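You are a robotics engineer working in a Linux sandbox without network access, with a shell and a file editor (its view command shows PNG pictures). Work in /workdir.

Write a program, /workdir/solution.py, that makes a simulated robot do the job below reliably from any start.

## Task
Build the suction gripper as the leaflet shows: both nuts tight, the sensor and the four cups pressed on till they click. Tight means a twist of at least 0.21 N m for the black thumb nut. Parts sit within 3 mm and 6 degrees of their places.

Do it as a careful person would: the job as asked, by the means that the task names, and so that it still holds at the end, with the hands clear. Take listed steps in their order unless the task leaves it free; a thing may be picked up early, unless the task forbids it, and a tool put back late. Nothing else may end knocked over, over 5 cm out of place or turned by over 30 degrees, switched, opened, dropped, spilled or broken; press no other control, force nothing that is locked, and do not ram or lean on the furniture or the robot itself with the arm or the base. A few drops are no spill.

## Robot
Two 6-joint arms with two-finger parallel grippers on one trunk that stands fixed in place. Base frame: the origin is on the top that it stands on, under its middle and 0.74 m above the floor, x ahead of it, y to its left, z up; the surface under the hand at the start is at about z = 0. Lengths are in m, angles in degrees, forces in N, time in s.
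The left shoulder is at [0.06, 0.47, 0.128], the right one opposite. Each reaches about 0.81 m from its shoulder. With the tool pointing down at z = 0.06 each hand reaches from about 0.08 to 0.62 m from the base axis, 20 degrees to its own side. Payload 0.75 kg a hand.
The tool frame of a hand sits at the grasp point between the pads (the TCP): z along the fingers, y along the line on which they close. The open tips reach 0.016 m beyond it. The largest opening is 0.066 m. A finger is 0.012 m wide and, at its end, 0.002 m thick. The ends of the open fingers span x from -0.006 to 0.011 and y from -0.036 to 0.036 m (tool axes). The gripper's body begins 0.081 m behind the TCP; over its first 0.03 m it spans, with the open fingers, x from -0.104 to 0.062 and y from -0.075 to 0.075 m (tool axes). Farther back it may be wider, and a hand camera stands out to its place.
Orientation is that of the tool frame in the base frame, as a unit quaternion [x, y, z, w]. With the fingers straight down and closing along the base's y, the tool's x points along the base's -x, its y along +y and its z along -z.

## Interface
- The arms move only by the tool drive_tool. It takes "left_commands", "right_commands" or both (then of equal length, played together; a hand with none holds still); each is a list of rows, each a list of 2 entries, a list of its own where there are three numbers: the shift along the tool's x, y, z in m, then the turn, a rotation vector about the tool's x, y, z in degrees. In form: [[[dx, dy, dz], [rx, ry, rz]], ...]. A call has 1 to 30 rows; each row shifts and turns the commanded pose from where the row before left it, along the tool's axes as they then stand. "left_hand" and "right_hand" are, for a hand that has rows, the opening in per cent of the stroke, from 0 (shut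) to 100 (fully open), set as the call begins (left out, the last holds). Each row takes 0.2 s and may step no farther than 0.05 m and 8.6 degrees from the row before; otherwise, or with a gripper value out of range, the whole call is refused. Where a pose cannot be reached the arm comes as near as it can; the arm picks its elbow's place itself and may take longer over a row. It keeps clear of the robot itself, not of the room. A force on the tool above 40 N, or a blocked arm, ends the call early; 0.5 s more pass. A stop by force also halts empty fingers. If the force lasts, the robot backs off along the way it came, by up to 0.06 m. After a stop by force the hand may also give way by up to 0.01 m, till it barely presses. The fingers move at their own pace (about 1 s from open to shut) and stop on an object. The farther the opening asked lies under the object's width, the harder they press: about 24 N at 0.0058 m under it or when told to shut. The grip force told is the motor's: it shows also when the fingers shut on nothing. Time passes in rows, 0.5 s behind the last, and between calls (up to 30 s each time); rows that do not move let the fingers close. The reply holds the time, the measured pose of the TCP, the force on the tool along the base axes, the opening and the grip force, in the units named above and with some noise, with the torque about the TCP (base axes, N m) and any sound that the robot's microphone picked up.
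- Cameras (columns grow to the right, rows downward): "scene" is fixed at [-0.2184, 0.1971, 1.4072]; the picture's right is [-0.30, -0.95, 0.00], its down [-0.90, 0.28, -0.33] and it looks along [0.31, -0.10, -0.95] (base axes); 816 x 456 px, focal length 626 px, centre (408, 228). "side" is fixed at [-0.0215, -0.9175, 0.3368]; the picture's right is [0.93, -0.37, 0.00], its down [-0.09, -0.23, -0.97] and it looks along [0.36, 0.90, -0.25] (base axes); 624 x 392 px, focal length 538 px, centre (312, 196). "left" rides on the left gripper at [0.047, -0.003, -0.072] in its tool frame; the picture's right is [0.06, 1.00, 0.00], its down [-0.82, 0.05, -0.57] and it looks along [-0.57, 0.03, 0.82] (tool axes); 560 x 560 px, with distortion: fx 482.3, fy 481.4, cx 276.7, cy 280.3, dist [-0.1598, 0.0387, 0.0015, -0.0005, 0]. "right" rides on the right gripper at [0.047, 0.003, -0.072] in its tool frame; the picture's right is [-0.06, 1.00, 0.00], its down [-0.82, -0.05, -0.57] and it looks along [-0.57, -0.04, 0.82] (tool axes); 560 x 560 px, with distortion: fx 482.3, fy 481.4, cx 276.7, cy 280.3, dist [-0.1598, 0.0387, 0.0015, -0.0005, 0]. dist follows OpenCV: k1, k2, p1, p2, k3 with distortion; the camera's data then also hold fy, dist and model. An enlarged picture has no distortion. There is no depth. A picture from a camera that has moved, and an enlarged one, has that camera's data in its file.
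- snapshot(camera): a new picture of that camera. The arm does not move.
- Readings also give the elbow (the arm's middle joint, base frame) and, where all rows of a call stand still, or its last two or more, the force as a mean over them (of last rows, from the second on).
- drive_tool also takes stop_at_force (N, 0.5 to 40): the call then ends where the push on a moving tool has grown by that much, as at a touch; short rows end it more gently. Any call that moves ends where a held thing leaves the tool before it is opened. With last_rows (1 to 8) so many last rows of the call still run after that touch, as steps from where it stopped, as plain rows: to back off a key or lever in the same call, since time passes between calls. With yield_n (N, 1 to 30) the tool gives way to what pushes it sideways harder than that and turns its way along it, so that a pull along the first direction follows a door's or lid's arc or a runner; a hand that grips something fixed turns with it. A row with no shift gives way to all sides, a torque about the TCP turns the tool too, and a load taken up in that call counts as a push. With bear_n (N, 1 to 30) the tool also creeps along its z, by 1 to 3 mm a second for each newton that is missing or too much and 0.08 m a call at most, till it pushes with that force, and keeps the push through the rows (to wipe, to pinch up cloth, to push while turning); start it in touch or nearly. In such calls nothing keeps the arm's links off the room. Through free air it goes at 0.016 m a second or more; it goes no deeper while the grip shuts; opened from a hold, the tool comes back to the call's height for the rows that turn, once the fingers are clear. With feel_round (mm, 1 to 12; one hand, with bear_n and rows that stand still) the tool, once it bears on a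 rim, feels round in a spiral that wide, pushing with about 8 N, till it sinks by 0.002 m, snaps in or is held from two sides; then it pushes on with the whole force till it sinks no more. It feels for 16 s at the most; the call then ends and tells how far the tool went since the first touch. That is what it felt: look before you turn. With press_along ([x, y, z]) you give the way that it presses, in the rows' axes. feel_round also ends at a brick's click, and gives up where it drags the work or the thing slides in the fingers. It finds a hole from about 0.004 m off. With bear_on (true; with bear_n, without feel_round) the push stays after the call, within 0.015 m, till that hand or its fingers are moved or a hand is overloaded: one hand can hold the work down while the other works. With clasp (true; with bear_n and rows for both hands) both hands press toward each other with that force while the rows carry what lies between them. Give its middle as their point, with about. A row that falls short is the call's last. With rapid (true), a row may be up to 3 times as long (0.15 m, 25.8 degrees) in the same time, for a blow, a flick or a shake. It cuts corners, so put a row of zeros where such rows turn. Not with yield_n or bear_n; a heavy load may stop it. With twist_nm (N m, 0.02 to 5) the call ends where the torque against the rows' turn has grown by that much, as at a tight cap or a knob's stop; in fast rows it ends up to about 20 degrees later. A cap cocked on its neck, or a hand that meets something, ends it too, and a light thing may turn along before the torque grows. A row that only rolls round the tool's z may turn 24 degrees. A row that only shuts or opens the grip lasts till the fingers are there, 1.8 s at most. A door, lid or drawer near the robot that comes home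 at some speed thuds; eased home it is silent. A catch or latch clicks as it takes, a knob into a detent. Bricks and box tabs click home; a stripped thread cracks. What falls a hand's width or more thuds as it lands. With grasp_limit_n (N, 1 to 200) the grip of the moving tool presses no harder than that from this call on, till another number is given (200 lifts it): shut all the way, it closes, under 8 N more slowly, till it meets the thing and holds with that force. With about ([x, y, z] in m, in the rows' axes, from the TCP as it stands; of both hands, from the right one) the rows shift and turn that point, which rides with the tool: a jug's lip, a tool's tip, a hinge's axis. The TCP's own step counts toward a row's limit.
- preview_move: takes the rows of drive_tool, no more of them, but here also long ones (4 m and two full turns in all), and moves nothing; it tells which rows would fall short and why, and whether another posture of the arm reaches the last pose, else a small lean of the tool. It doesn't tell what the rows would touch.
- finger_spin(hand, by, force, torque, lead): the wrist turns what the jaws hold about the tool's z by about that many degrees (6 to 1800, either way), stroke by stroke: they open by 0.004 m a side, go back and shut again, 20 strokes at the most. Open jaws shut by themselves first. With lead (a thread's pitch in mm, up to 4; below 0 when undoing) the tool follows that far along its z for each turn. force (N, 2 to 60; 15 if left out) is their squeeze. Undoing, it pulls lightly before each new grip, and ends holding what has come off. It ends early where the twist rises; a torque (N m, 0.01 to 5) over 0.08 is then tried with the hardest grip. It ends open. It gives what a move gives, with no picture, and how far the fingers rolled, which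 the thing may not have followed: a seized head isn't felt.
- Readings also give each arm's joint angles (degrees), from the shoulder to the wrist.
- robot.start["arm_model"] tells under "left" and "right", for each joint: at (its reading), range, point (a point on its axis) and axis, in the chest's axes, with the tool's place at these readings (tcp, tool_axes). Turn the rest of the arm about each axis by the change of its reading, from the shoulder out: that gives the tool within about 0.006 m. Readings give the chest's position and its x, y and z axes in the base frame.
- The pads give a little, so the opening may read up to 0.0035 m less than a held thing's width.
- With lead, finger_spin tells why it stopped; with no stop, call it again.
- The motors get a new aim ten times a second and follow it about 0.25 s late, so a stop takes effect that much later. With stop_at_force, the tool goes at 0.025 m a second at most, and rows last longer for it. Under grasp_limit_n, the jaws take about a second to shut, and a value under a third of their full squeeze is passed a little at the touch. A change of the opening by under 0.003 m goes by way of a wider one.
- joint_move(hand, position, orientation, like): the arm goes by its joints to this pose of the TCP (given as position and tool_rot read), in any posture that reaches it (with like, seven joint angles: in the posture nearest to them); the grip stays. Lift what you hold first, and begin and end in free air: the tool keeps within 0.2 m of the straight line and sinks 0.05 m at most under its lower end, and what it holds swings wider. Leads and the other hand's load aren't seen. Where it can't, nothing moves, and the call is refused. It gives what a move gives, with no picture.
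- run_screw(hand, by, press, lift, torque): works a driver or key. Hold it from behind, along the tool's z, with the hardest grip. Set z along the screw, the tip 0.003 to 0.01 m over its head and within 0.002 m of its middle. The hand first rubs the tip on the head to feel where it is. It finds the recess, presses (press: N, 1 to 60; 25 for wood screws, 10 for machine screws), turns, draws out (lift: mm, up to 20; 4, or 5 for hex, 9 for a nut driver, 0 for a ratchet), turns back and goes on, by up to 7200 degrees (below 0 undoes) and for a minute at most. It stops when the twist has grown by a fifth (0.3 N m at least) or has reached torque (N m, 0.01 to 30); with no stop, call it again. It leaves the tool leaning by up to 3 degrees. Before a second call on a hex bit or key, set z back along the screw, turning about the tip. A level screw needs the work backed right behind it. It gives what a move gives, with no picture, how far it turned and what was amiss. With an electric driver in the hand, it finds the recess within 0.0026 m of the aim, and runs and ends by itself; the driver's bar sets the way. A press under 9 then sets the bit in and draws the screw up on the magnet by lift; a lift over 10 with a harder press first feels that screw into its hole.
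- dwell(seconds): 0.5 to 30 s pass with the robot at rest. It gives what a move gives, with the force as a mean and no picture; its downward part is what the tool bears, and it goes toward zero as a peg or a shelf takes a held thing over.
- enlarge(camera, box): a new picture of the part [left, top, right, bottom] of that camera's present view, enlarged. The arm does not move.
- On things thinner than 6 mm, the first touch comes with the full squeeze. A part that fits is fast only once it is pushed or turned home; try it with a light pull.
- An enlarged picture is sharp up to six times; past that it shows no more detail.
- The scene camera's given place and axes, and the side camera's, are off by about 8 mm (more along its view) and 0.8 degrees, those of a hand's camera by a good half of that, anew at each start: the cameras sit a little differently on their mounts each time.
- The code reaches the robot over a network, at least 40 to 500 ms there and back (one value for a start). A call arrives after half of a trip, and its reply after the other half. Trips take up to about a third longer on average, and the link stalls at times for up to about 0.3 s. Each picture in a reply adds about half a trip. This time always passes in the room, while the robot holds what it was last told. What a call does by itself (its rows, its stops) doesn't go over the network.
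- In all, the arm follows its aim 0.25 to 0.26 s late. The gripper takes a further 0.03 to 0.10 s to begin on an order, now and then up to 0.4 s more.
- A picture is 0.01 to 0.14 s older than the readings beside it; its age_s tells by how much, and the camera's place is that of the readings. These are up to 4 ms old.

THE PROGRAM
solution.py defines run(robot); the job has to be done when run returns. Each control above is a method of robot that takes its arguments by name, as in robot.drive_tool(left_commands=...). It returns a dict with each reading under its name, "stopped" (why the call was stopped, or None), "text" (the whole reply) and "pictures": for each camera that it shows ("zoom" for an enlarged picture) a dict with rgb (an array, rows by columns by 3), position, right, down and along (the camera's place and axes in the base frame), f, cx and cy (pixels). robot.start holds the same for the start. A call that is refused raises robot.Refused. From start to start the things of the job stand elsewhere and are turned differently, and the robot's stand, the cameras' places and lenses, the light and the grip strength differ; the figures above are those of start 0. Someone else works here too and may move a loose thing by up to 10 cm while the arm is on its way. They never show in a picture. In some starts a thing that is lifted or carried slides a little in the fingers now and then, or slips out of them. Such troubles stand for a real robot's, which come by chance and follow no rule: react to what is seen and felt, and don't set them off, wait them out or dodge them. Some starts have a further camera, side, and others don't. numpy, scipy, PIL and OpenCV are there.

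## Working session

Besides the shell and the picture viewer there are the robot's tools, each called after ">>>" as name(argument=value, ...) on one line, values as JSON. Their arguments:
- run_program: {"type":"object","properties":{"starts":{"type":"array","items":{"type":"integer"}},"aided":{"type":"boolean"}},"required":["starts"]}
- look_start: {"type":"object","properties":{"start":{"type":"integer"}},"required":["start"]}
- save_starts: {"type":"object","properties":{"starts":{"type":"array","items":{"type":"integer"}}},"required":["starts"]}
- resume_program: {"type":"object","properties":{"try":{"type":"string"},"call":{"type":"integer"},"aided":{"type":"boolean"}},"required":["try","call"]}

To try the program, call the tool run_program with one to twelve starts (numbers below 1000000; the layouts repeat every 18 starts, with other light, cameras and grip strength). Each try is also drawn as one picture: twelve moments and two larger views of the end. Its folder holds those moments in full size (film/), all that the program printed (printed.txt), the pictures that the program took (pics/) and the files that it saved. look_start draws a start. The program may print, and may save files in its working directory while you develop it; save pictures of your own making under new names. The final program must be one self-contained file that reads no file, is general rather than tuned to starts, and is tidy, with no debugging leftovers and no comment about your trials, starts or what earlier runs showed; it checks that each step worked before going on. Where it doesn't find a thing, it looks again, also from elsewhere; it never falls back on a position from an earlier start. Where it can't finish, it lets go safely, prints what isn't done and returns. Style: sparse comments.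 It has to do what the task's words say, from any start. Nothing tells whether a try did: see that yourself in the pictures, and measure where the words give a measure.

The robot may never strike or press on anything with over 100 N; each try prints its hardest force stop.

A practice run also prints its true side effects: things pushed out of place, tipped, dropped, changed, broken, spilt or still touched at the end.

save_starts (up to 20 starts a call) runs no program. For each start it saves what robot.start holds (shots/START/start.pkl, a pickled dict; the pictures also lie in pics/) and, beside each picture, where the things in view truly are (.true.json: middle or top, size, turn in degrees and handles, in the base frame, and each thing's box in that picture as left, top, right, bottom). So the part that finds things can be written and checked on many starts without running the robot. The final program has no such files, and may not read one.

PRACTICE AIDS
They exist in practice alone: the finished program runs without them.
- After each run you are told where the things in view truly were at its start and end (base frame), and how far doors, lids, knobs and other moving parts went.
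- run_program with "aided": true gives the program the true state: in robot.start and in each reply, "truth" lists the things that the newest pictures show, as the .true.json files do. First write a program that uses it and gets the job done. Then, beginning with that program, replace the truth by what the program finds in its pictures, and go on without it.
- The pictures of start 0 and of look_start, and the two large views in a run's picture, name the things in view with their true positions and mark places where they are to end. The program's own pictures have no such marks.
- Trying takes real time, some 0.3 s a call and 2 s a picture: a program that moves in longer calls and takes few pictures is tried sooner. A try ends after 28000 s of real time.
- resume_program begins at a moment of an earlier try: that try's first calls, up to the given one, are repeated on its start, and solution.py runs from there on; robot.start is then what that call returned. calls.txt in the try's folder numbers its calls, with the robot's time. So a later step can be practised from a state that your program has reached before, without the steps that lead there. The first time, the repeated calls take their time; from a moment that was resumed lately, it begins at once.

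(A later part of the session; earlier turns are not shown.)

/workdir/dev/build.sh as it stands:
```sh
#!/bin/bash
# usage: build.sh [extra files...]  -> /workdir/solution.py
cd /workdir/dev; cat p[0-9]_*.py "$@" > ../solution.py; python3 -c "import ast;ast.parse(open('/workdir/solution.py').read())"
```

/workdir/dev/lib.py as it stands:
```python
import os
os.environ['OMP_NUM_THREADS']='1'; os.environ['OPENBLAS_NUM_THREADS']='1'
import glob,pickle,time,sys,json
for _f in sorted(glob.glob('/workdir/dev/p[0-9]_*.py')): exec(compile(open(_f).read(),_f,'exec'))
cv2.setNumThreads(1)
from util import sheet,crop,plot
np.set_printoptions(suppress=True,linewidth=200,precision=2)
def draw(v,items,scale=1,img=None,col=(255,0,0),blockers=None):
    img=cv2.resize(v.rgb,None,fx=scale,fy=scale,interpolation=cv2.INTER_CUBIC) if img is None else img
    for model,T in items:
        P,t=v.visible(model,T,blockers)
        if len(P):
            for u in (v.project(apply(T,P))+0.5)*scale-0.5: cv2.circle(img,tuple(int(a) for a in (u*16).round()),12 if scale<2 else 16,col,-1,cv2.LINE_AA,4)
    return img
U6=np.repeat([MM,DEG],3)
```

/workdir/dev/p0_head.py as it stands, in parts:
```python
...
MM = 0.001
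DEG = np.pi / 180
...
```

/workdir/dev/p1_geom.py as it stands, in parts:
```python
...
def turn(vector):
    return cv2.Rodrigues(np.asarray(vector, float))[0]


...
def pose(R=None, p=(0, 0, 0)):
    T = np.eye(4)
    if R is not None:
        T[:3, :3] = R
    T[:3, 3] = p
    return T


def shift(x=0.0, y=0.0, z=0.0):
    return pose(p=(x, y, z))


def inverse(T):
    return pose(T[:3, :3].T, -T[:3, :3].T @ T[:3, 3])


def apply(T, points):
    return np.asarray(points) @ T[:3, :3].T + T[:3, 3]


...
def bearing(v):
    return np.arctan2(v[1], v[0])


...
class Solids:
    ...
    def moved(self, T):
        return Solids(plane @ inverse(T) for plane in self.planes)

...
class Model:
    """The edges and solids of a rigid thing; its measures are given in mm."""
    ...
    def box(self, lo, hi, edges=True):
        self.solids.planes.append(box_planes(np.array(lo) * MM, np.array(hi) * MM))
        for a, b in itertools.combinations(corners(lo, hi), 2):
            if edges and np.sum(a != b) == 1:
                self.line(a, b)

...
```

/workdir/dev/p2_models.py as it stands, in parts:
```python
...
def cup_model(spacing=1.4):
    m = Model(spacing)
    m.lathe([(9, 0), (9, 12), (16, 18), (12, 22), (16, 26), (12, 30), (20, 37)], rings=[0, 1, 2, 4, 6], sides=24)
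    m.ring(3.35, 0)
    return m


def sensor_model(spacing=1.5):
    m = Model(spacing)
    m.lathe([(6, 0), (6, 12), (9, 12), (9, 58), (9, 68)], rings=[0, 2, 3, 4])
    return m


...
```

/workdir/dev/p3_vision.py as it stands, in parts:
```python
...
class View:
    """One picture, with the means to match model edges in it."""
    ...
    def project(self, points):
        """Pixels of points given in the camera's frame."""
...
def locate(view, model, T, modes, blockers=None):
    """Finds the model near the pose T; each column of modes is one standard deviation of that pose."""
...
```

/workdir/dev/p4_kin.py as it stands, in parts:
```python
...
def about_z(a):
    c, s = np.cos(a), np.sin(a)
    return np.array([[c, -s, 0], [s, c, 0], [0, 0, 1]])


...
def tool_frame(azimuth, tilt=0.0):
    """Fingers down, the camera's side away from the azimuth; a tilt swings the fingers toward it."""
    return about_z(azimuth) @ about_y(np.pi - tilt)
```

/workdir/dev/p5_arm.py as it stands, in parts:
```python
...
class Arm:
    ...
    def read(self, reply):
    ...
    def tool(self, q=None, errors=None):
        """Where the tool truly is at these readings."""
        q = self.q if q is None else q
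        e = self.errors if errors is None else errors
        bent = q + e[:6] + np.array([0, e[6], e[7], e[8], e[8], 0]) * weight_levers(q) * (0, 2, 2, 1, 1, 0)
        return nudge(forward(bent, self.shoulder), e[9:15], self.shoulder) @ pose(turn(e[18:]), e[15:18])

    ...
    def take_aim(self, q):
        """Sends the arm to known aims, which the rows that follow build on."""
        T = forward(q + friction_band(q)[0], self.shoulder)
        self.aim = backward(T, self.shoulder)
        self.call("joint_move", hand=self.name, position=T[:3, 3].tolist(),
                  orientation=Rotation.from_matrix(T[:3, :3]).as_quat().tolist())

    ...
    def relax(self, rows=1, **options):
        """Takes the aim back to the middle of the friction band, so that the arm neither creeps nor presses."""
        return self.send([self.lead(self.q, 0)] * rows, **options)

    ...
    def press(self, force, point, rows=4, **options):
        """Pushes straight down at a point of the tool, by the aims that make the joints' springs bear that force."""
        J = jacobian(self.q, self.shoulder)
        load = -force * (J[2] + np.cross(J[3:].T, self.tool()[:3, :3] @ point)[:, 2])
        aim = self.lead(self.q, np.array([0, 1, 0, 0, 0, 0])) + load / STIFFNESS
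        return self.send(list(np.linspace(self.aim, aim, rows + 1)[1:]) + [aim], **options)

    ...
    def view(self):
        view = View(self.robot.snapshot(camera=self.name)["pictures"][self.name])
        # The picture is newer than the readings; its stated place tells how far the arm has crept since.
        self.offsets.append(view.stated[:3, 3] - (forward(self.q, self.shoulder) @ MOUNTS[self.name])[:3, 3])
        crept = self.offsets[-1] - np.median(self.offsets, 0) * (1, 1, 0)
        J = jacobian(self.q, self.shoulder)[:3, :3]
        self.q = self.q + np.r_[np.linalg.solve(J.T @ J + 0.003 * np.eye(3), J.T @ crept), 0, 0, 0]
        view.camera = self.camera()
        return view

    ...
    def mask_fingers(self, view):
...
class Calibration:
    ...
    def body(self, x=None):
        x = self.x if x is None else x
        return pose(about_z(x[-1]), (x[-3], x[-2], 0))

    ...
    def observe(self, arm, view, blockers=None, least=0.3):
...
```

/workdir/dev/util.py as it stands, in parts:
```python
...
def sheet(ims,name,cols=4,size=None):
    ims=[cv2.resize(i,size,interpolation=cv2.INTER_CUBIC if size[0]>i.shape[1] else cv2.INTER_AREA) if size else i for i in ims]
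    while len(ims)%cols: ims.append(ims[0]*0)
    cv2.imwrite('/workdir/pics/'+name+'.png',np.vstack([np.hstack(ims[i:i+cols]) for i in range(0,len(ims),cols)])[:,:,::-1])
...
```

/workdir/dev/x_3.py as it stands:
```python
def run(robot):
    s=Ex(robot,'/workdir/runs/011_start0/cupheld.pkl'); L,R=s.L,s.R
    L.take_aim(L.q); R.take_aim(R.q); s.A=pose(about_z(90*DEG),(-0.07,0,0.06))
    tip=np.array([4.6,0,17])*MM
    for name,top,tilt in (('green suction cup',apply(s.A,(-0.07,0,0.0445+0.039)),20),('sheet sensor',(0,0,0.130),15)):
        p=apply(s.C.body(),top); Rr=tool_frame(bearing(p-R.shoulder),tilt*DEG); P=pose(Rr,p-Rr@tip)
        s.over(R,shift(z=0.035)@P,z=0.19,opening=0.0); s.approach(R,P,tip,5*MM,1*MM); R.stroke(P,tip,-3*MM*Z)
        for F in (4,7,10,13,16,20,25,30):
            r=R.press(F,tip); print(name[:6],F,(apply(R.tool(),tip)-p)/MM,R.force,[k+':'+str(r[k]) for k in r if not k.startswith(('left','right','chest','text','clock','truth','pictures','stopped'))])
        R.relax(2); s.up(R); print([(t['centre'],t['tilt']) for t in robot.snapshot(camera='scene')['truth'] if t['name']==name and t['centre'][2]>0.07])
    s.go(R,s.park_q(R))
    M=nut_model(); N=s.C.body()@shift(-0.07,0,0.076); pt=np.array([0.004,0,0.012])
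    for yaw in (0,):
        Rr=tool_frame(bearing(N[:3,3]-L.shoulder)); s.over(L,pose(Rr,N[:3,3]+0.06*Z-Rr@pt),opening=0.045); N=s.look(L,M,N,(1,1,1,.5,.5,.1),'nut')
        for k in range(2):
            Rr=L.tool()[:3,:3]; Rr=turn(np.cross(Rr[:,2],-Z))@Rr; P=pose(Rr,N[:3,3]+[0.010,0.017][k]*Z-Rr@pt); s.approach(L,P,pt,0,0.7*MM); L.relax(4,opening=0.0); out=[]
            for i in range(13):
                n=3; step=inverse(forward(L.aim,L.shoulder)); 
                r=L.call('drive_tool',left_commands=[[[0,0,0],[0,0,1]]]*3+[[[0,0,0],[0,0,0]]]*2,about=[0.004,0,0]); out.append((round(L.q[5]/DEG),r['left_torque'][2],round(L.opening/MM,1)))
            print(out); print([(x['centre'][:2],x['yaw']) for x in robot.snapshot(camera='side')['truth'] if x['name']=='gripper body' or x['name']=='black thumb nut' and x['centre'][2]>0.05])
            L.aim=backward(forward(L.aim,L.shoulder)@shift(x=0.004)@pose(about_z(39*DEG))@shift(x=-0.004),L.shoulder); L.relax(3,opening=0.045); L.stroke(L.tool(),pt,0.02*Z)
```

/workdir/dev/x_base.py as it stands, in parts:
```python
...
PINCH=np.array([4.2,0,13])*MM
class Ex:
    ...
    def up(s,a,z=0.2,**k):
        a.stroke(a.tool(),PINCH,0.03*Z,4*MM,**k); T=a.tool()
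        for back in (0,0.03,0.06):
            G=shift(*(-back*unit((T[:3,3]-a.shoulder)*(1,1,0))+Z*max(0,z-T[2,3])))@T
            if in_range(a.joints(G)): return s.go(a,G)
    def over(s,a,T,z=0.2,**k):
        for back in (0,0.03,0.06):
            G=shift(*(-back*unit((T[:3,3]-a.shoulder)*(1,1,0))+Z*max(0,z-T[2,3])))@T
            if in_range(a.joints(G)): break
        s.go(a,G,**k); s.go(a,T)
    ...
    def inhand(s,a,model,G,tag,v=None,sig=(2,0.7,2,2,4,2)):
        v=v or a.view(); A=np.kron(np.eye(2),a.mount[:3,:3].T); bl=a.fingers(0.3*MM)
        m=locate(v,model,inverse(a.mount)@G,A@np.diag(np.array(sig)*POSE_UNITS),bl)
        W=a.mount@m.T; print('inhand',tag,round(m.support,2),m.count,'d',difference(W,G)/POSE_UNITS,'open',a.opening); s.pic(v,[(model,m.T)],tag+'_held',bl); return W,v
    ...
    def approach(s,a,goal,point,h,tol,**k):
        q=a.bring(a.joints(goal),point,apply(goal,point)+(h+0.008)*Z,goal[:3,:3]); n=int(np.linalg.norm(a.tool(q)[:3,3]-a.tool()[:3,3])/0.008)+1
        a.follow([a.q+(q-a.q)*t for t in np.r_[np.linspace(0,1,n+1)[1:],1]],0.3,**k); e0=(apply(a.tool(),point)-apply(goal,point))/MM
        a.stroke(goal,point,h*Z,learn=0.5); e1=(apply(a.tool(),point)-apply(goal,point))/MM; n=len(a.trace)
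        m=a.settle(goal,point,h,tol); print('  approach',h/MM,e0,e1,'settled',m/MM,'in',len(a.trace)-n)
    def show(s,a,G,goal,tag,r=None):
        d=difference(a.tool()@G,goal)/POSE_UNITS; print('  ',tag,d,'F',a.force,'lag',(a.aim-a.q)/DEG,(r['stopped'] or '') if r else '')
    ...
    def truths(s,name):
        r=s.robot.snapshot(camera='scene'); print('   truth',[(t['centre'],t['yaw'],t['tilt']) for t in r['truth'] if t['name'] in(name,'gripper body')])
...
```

View /workdir/pics/a.png

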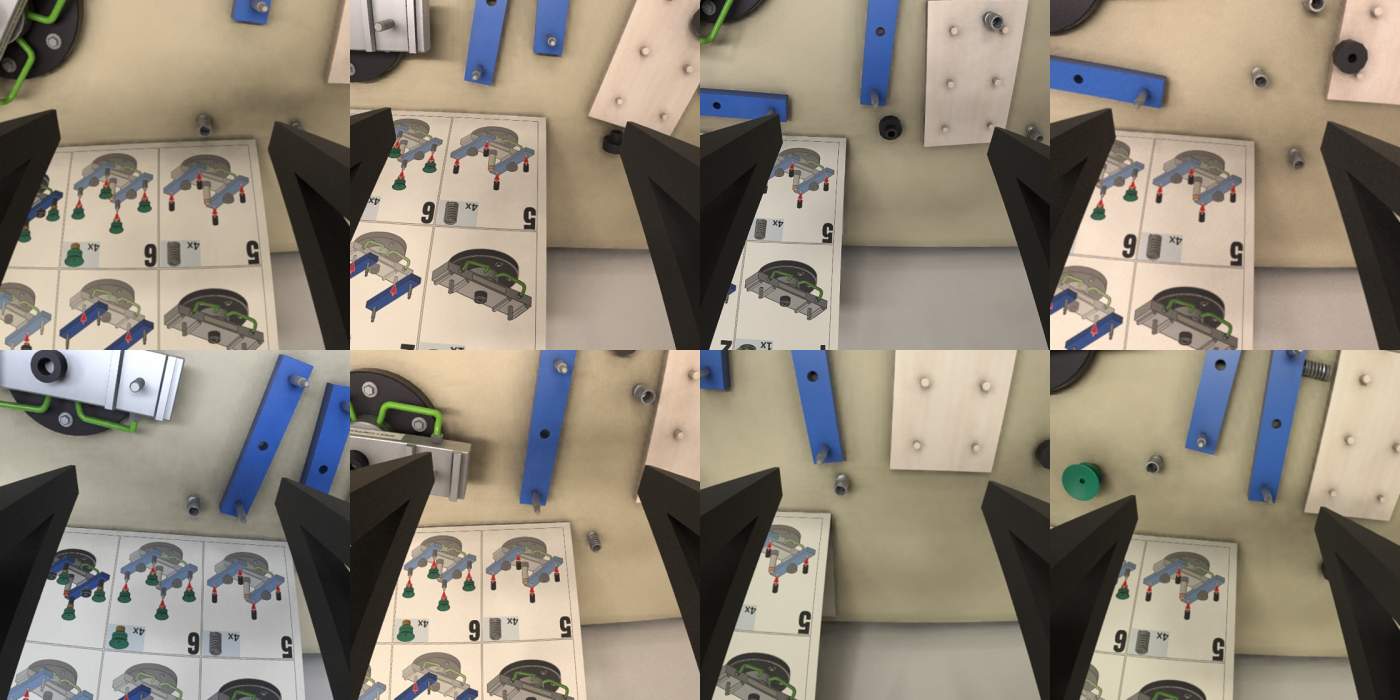

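View /workdir/pics/b.png

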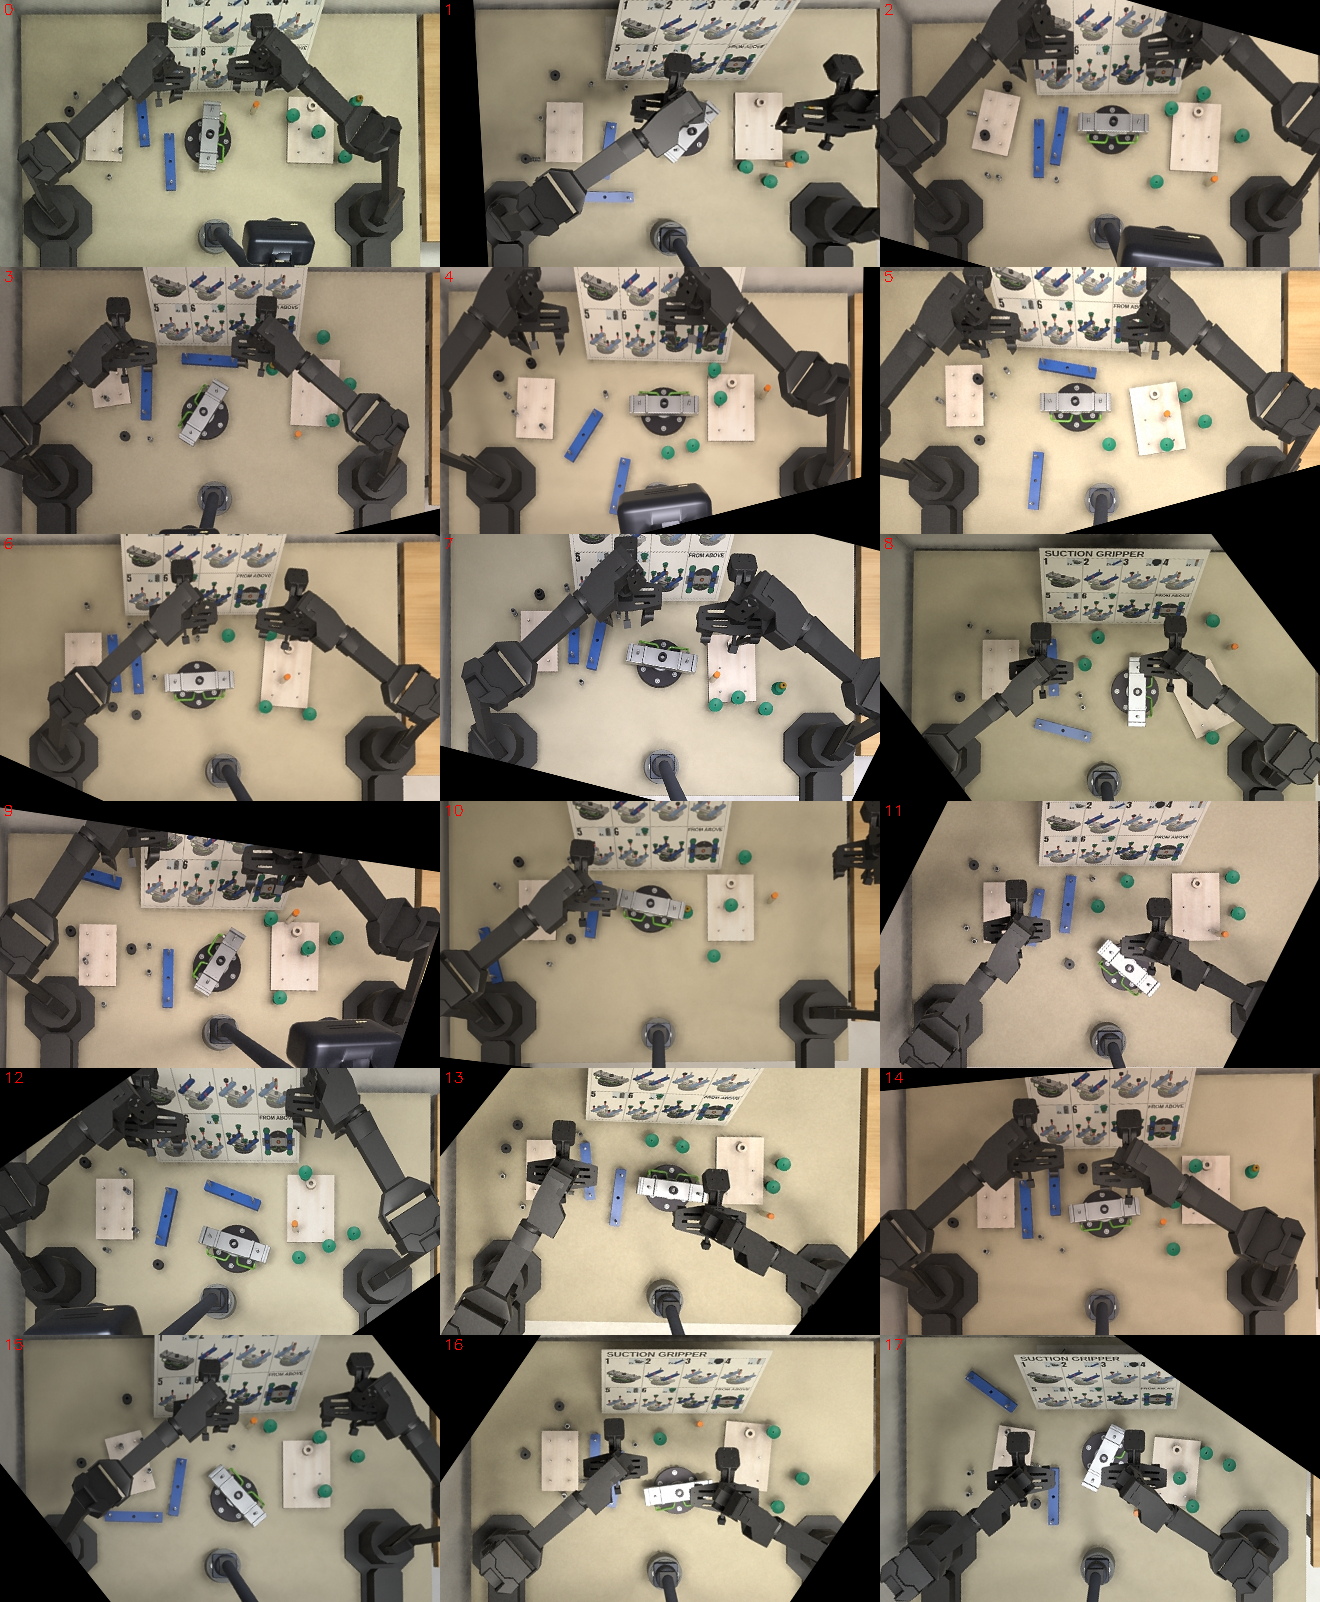

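```bash
cd /workdir/dev; cat > b1.py <<'E'
from lib import *
def truth(s,cam): return json.load(open(f'/workdir/shots/{s}/pics/000_{cam}.true.json'))['things']
allt={}
for s in range(18):
    seen={}
    for cam in('scene','left','right','side'):
        try:
            for t in truth(s,cam): seen[(t['name'],tuple(t['centre']))]=t
        except FileNotFoundError: pass
    allt[s]=list(seen.values())
    print(s,len(seen),[(t['name'][:5],t['centre'],t['yaw']) for t in seen.values() if 'board' in t['name'] or t['name']=='leaflet'])
pickle.dump(allt,open('truth18.pkl','wb'))
print({t['name']:t['size'] for t in allt[0]})
ims=[]
for name,(w,l) in (('spring board',(110,180)),('cup board',(140,200))):
    M=Model(3); M.box((-l/2,-w/2,0),(l/2,w/2,12)); res=[]
    for s in range(18):
        d=pickle.load(open(f'/workdir/shots/{s}/start.pkl','rb'))
        for cam in('left','right','side'):
            if cam not in d['pictures']: continue
            v=View(d['pictures'][cam])
            for t in truth(s,cam):
                if t['name']==name:
                    T=inverse(v.camera)@pose(about_z((t['yaw']+90)*DEG),(*t['centre'][:2],0))
                    m=locate(v,M,T,np.diag(np.array([12,12,8,3,3,3])*U6)); res.append((m.support*m.count,v,m.T,s,cam))
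    res.sort(key=lambda r:-r[0])
    for sc,v,T,s,cam in res[:4]:
        xs,ys=np.meshgrid(np.arange(110,-110,-0.6),np.arange(80,-80,-0.6),indexing='ij')
        u=v.project(apply(T,np.c_[xs.ravel(),ys.ravel(),0*xs.ravel()+12]*MM)).reshape(*xs.shape,2).astype(np.float32)
        im=cv2.remap(v.rgb,u[...,0],u[...,1],cv2.INTER_CUBIC); cv2.putText(im,f'{s} {cam}',(3,14),0,0.5,(255,0,0),1)
        for x in range(-100,101,20):
            for y in range(-60,61,20): cv2.circle(im,(int((80-y)/0.6),int((110-x)/0.6)),1,(255,0,0) if x and y else (0,0,255),-1)
        ims.append(im)
sheet(ims,'a',4)
E
python3 b1.py
```

```text
0 16 [('leafl', [0.541, -0.052, 0.133], -89.0), ('sprin', [0.324, 0.327, 0.012], -93.0)]
1 16 [('leafl', [0.564, -0.025, 0.133], -90.0), ('sprin', [0.31, 0.308, 0.012], -91.0), ('cup b', [0.33, -0.27, 0.013], -90.0)]
2 16 [('leafl', [0.507, -0.008, 0.133], -90.0), ('cup b', [0.278, -0.264, 0.013], -94.0)]
3 16 [('leafl', [0.554, -0.037, 0.133], -90.0), ('cup b', [0.319, -0.297, 0.013], -93.0)]
4 16 [('leafl', [0.518, -0.002, 0.133], -91.0), ('sprin', [0.278, 0.365, 0.012], -92.0)]
5 16 [('cup b', [0.242, -0.163, 0.013], -81.0), ('sprin', [0.309, 0.407, 0.012], -89.0)]
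6 16 [('cup b', [0.29, -0.192, 0.013], -95.0), ('leafl', [0.564, 0.075, 0.133], -90.0)]
7 16 [('leafl', [0.592, 0.039, 0.133], -90.0), ('cup b', [0.294, -0.211, 0.013], -89.0)]
8 15 [('sprin', [0.325, 0.31, 0.012], -90.0), ('cup b', [0.245, -0.292, 0.013], -64.0), ('leafl', [0.563, -0.027, 0.133], -90.0)]
9 16 [('leafl', [0.464, 0.025, 0.133], -90.0), ('sprin', [0.225, 0.36, 0.012], -90.0)]
10 16 [('sprin', [0.375, 0.36, 0.012], -90.0), ('cup b', [0.38, -0.22, 0.013], -90.0)]
11 16 [('sprin', [0.375, 0.31, 0.012], -90.0), ('cup b', [0.391, -0.263, 0.013], -89.0)]
12 16 [('leafl', [0.514, -0.025, 0.133], -90.0), ('cup b', [0.28, -0.27, 0.013], -90.0)]
13 16 [('sprin', [0.375, 0.36, 0.012], -90.0), ('cup b', [0.38, -0.22, 0.013], -90.0)]
14 16 [('sprin', [0.325, 0.31, 0.012], -90.0), ('leafl', [0.564, -0.025, 0.133], -90.0)]
15 16 [('cup b', [0.267, -0.256, 0.013], -91.0), ('leafl', [0.547, -0.014, 0.133], -88.0)]
16 16 [('sprin', [0.325, 0.31, 0.012], -90.0), ('leafl', [0.564, -0.025, 0.133], -90.0)]
17 16 [('cup b', [0.279, -0.229, 0.013], -95.0), ('sprin', [0.323, 0.256, 0.012], -99.0)]
{'gripper body': [0.2, 0.14, 0.087], 'blue cross arm': [0.03, 0.17, 0.055], 'stem spring': [0.015, 0.015, 0.028], 'black thumb nut': [0.03, 0.03, 0.022], 'green suction cup': [0.04, 0.04, 0.037], 'sheet sensor': [0.018, 0.018, 0.068], 'leaflet': [0.42, 0.193, 0.265], 'spring board': [0.11, 0.18, 0.024]}
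```

View /workdir/pics/a.png

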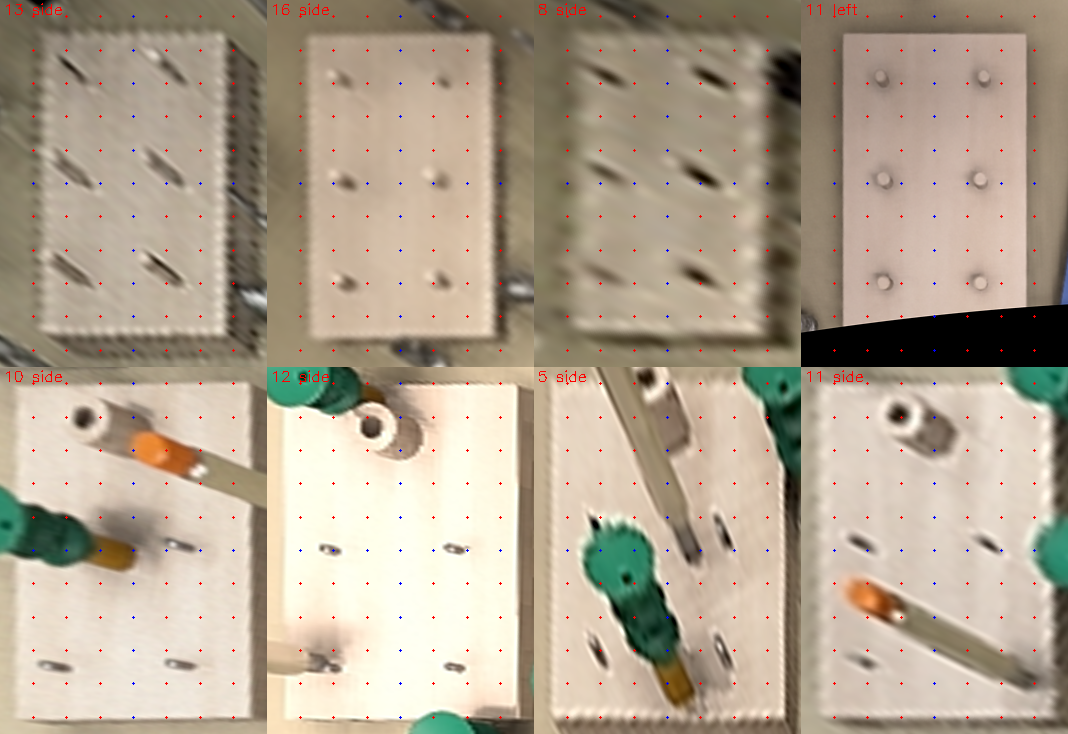

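```bash
cd /workdir/dev; grep -n "324.8\|dwell" ../runs/014_start0/calls.txt; grep -n "460.3" ../runs/011_start0/calls.txt; python3 -c "
import pickle;d=pickle.load(open('/workdir/shots/0/start.pkl','rb'));print([j['range'] for j in d['arm_model']['left']['joints']] if 'joints' in d['arm_model']['left'] else d['arm_model']['left'])"
cat > x_5.py <<'E'
_call=Arm.call
def call(self,control,**k):
    r=_call(self,control,**k)
    ex=[l for l in r['text'].split('\n') if l and not l.startswith(('left_','right_','chest','clock','hardest press','stops so far','right joints','left joints'))]
    if ex: print('    >>',r['clock'],ex)
    return r
Arm.call=call
def run(robot):
    s=Ex(robot,'/workdir/runs/014_start0/sensorheld.pkl'); L,R=s.L,s.R; a=R; M=sensor_model(); tilt=15*DEG
    G=inverse(pose(tool_frame(0,tilt),np.array([0,0,.045])-tool_frame(0,tilt)@PINCH)); G=s.inhand(a,M,G,'s',sig=(2,.5,2,1,2,1))[0]
    p=apply(s.C.body(),(0,0,0.073)); az=bearing(p-a.shoulder)
    def place():
        p=apply(s.C.body(),(0,0,0.073)); Rr=tool_frame(az,tilt); Rr=turn(np.cross(Rr@G[:3,2],Z))@Rr; return pose(Rr,p-Rr@G[:3,3])
    s.over(a,shift(z=0.035)@place(),z=0.2)
    for off in ((2.5,0),(0,2.5),(-2.5,0),(0,-2.5),(1.5,1.5),(-1.5,-1.5)):
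        G,v=s.inhand(a,M,G,'s',sig=(1,.3,1,1,2,1)); a.mask_fingers(v); bl=M.solids.moved(inverse(a.mount)@G)
        m=s.C.observe(a,v,bl,0.2); P=place(); pt=G[:3,3]
        s.approach(a,shift(off[0]*MM,off[1]*MM)@P,pt,2*MM,0.7*MM); t0=a.relax(1)['clock']
        r=a.call('drive_tool',right_commands=[[[0,0,0],[0,0,0]]]*3,bear_n=4,feel_round=5,press_along=(-a.tool()[2,:3]).tolist())
        s.show(a,G,P@G,f'felt {off} {r["clock"]-t0:.1f}s',r); print([(t['centre'],t['tilt']) for t in robot.snapshot(camera='side')['truth'] if t['name'] in('sheet sensor','gripper body')])
        if 'heard' in r: break
        a.call('drive_tool',right_commands=[[(a.tool()[2,:3]*0.01).tolist(),[0,0,0]]]*4); a.take_aim(a.q)
E
./build.sh x_base.py x_5.py
```

```text
16:16 40.5 s dwell
50:50 97.7 s dwell
82:82 152.9 s dwell
110:110 196.0 s dwell
168:168 289.2 s dwell
188:188 324.8 s dwell
280:280 460.3 s dwell
{'at': [49.89, 5.96, 0.0, 75.67, 0.01, 99.12, 49.74], 'range': [[-175.0, 175.0], [-104.0, 70.0], [0.0, 0.0], [2.0, 178.0], [-175.0, 175.0], [-105.0, 126.0], [-175.0, 175.0]], 'point': [[0.06, 0.47, -0.048], [0.06, 0.47, 0.0], [0.06, 0.47, 0.0], [0.1182, 0.4009, 0.2922], [0.2457, 0.2496, 0.3214], [0.3094, 0.1739, 0.3359], [0.3085, 0.1749, 0.2312]], 'axis': [[0.0, 0.0, -1.0], [0.7648, 0.6443, 0.0], [0.0, 0.0, 0.0], [0.7648, 0.6443, 0.0], [-0.6374, 0.7566, -0.1456], [0.7648, 0.6443, -0.0002], [0.0086, -0.0099, 0.9999]], 'slides': [False, False, False, False, False, False, False], 'tcp': [0.3078, 0.1759, 0.1362], 'tool_axes': [[-1.0, 0.0018, 0.0078], [0.0019, 0.9999, 0.0099], [-0.0078, 0.0099, -0.9999]]}
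```

>>> resume_program(try="014_start0", call=188, aided=true)

```text
start 0: the program ran to its end; ended at 349 s after 17 calls; force stops 0; side effects: sg sensor is still touched; picture: runs/015_start0/film.png
truly, at the start (base frame, m): gripper body middle [0.291, 0.017, 0.044], turned -5.0 degrees; blue cross arm middle [0.229, 0.131, 0.028], turned -89.0 degrees; blue cross arm middle [0.363, 0.213, 0.028], turned -86.0 degrees; stem spring middle [0.43, 0.412, 0.014], turned 62.0 degrees; stem spring middle [0.456, 0.326, 0.014], turned -109.0 degrees; stem spring middle [0.259, 0.279, 0.026], turned 18.0 degrees; stem spring middle [0.184, 0.314, 0.014], turned 28.0 degrees; black thumb nut middle [0.491, 0.257, 0.011], turned 106.0 degrees; black thumb nut middle [0.38, 0.431, 0.011], turned -101.0 degrees; green suction cup middle [0.305, -0.306, 0.031], turned -120.0 degrees; green suction cup middle [0.234, -0.39, 0.019], turned -124.0 degrees; green suction cup middle [0.408, -0.435, 0.019], turned -173.0 degrees; green suction cup middle [0.353, -0.231, 0.031], turned -77.0 degrees; sheet sensor middle [0.379, -0.119, 0.034], turned -78.0 degrees; leaflet middle [0.541, -0.052, 0.133], turned -89.0 degrees; spring board middle [0.324, 0.327, 0.012], turned -93.0 degrees
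truly, at the end (base frame, m): gripper body middle [0.291, 0.015, 0.044], turned -3.0 degrees; blue cross arm middle [0.222, 0.018, 0.088], turned 176.0 degrees; blue cross arm middle [0.361, 0.012, 0.088], turned 176.0 degrees; stem spring middle [0.43, 0.412, 0.014], turned 62.0 degrees; stem spring middle [0.456, 0.326, 0.014], turned -109.0 degrees; stem spring middle [0.259, 0.279, 0.026], turned 18.0 degrees; stem spring middle [0.184, 0.314, 0.014], turned 28.0 degrees; black thumb nut middle [0.491, 0.257, 0.011], turned 106.0 degrees; black thumb nut middle [0.222, 0.019, 0.087], turned -179.0 degrees; green suction cup middle [0.305, -0.306, 0.031], turned -120.0 degrees; green suction cup middle [0.234, -0.39, 0.019], turned -124.0 degrees; green suction cup middle [0.408, -0.435, 0.019], turned -173.0 degrees; green suction cup middle [0.353, -0.231, 0.031], turned -77.0 degrees; sheet sensor middle [0.291, 0.015, 0.096], turned -61.0 degrees; leaflet middle [0.541, -0.052, 0.133], turned -89.0 degrees; spring board middle [0.324, 0.327, 0.012], turned -93.0 degrees
inhand s 0.42 152 d [ 1.2  -0.44 -2.79  0.54  0.89 -0.16] open 0.0168
inhand s 0.41 152 d [ 0.1  -0.03 -0.28  0.03 -0.04 -0.01] open 0.0168
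  approach 2.0 [-1.77 -1.91  5.27] [-0.19  0.8   5.  ] settled [-1.55  1.88  0.01] in 8
right stopped in row 3 (right hand): it sank and bears again, or is held from two sides; the commanded pose is now the measured one
    >> 348.6 ['the right tool went since the first touch: [-0.0044, 0.0014, -0.0126]', 'heard: snap', 'stopped in row 3 (right hand): it sank and bears again, or is held from two sides; the commanded pose is now the measured one']
   felt (2.5, 0) 7.0s [  0.9    1.11 -13.43   0.89  -0.43  -0.01] F [0.4 0.  0.4] lag [0. 0. 0. 0. 0. 0.] stopped in row 3 (right hand): it sank and bears again, or is held from two sides; the commanded pose is now the measured one
[([0.291, 0.015, 0.044], 0), ([0.291, 0.015, 0.096], 0)]
```

```bash
cd /workdir/dev; python3 - <<'E'
s=open('x_5.py').read()
s=s.replace("'/workdir/runs/014_start0/sensorheld.pkl'","'/workdir/runs/011_start0/cupheld.pkl'").replace("M=sensor_model(); tilt=15*DEG","M=cup_model(); tilt=20*DEG")
s=s.replace("np.array([0,0,.045])-tool_frame(0,tilt)@PINCH","np.array([0,0,.0365])-tool_frame(0,tilt)@np.array([.0035,0,.010])").replace("(0,0,0.073)","(-0.07,-0.07,0.115)")
s=s.replace("pt,2*MM,0.7*MM","pt,4*MM,0.7*MM").replace("in('sheet sensor','gripper body')","in('green suction cup','gripper body') and t['centre'][2]>0.04").replace("((2.5,0),(0,2.5)","((2.5,1.5),(0,2.5)").replace("        if 'heard' in r: break","        s.inhand(a,M,G,'in',sig=(2,.3,2,1,5,1))\n        if 'heard' in r: break\n        if (apply(a.tool(),pt)-apply(P,pt))[2]<-0.005:\n            for F in (6,8,10,12,14):\n                r=a.press(F,pt); s.show(a,G,P@G,f'press {F}',r)\n                if 'heard' in r: break\n            break")
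s+="    a.relax(2,opening=0.056); s.up(a); s.truths('green suction cup')\n"
open('x_6.py','w').write(s)
E
./build.sh x_base.py x_6.py
```

```text
(no output)
```

>>> resume_program(try="011_start0", call=280, aided=true)

```text
start 0: the program ran to its end; ended at 500 s after 21 calls; force stops 0; side effects: none; picture: runs/016_start0/film.png
truly, at the start (base frame, m): gripper body middle [0.291, 0.017, 0.044], turned -5.0 degrees; blue cross arm middle [0.229, 0.131, 0.028], turned -89.0 degrees; blue cross arm middle [0.363, 0.213, 0.028], turned -86.0 degrees; stem spring middle [0.43, 0.412, 0.014], turned 62.0 degrees; stem spring middle [0.456, 0.326, 0.014], turned -109.0 degrees; stem spring middle [0.259, 0.279, 0.026], turned 18.0 degrees; stem spring middle [0.184, 0.314, 0.014], turned 28.0 degrees; black thumb nut middle [0.491, 0.257, 0.011], turned 106.0 degrees; black thumb nut middle [0.38, 0.431, 0.011], turned -101.0 degrees; green suction cup middle [0.305, -0.306, 0.031], turned -120.0 degrees; green suction cup middle [0.234, -0.39, 0.019], turned -124.0 degrees; green suction cup middle [0.408, -0.435, 0.019], turned -173.0 degrees; green suction cup middle [0.353, -0.231, 0.031], turned -77.0 degrees; sheet sensor middle [0.379, -0.119, 0.034], turned -78.0 degrees; leaflet middle [0.541, -0.052, 0.133], turned -89.0 degrees; spring board middle [0.324, 0.327, 0.012], turned -93.0 degrees
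truly, at the end (base frame, m): gripper body middle [0.291, 0.015, 0.044], turned -4.0 degrees; blue cross arm middle [0.221, 0.019, 0.087], turned 176.0 degrees; blue cross arm middle [0.361, 0.011, 0.088], turned 176.0 degrees; stem spring middle [0.43, 0.412, 0.014], turned 62.0 degrees; stem spring middle [0.456, 0.326, 0.014], turned -109.0 degrees; stem spring middle [0.259, 0.279, 0.026], turned 18.0 degrees; stem spring middle [0.169, 0.316, 0.007], turned -155.0 degrees; black thumb nut middle [0.491, 0.257, 0.011], turned 106.0 degrees; black thumb nut middle [0.221, 0.019, 0.087], turned 172.0 degrees; green suction cup middle [0.305, -0.306, 0.031], turned -120.0 degrees; green suction cup middle [0.217, -0.049, 0.124], turned -73.0 degrees; green suction cup middle [0.408, -0.435, 0.019], turned -173.0 degrees; green suction cup middle [0.353, -0.231, 0.031], turned -77.0 degrees; sheet sensor middle [0.291, 0.015, 0.096], turned -60.0 degrees; spring board middle [0.324, 0.327, 0.012], turned -93.0 degrees; cup board middle [0.323, -0.295, 0.013], turned -92.0 degrees
inhand s 0.57 166 d [-1.16 -0.29 -0.3   0.39 -0.28 -0.14] open 0.038
inhand s 0.59 167 d [ 0.16 -0.02 -0.18  0.01  0.06 -0.  ] open 0.038
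  approach 4.0 [-1.21 -0.8  13.23] [-1.24  0.6   6.96] settled [-0.17  0.26  0.45] in 3
right stopped in row 3 (right hand): it sank and bears again, or is held from two sides; the commanded pose is now the measured one
    >> 486.4 ['the right tool went since the first touch: [-0.0001, 0.003, -0.0094]', 'stopped in row 3 (right hand): it sank and bears again, or is held from two sides; the commanded pose is now the measured one']
   felt (2.5, 1.5) 12.5s [  3.87   6.5  -10.96   1.2   -0.93   0.03] F [-1.  -2.8 -1.7] lag [0. 0. 0. 0. 0. 0.] stopped in row 3 (right hand): it sank and bears again, or is held from two sides; the commanded pose is now the measured one
[([0.291, 0.015, 0.044], 0), ([0.218, -0.047, 0.125], 10)]
inhand in 0.53 203 d [ 6.24  1.12 -3.81 -1.47 11.11  0.87] open 0.038
   press 6 [  3.84   6.21 -10.72   1.09  -0.89   0.02] F [-1.8 -1.4  1.6] lag [-0.01  0.65  0.24 -0.08  0.35  0.14] 
   press 8 [  3.41   5.33 -11.2    0.87  -0.81   0.03] F [0.6 2.  3.7] lag [-0.04  0.8   0.33 -0.11  0.56  0.14] 
   press 10 [  2.65   3.7  -12.2    0.49  -0.66   0.04] F [0.9 3.6 9.4] lag [-0.04  1.01  0.43 -0.15  0.69  0.14] 
    >> 494.3 ['heard: snap']
   press 12 [  1.59   1.52 -12.44  -0.02  -0.46   0.07] F [ 0.7  2.6 14.6] lag [-0.05  1.25  0.72 -0.18  0.59  0.15] 
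   truth [([0.291, 0.015, 0.044], -4.0, 0), ([0.305, -0.306, 0.031], -120.0, 0), ([0.217, -0.049, 0.124], -73.0, 0), ([0.408, -0.435, 0.019], -173.0, 180), ([0.353, -0.231, 0.031], -77.0, 0)]
```

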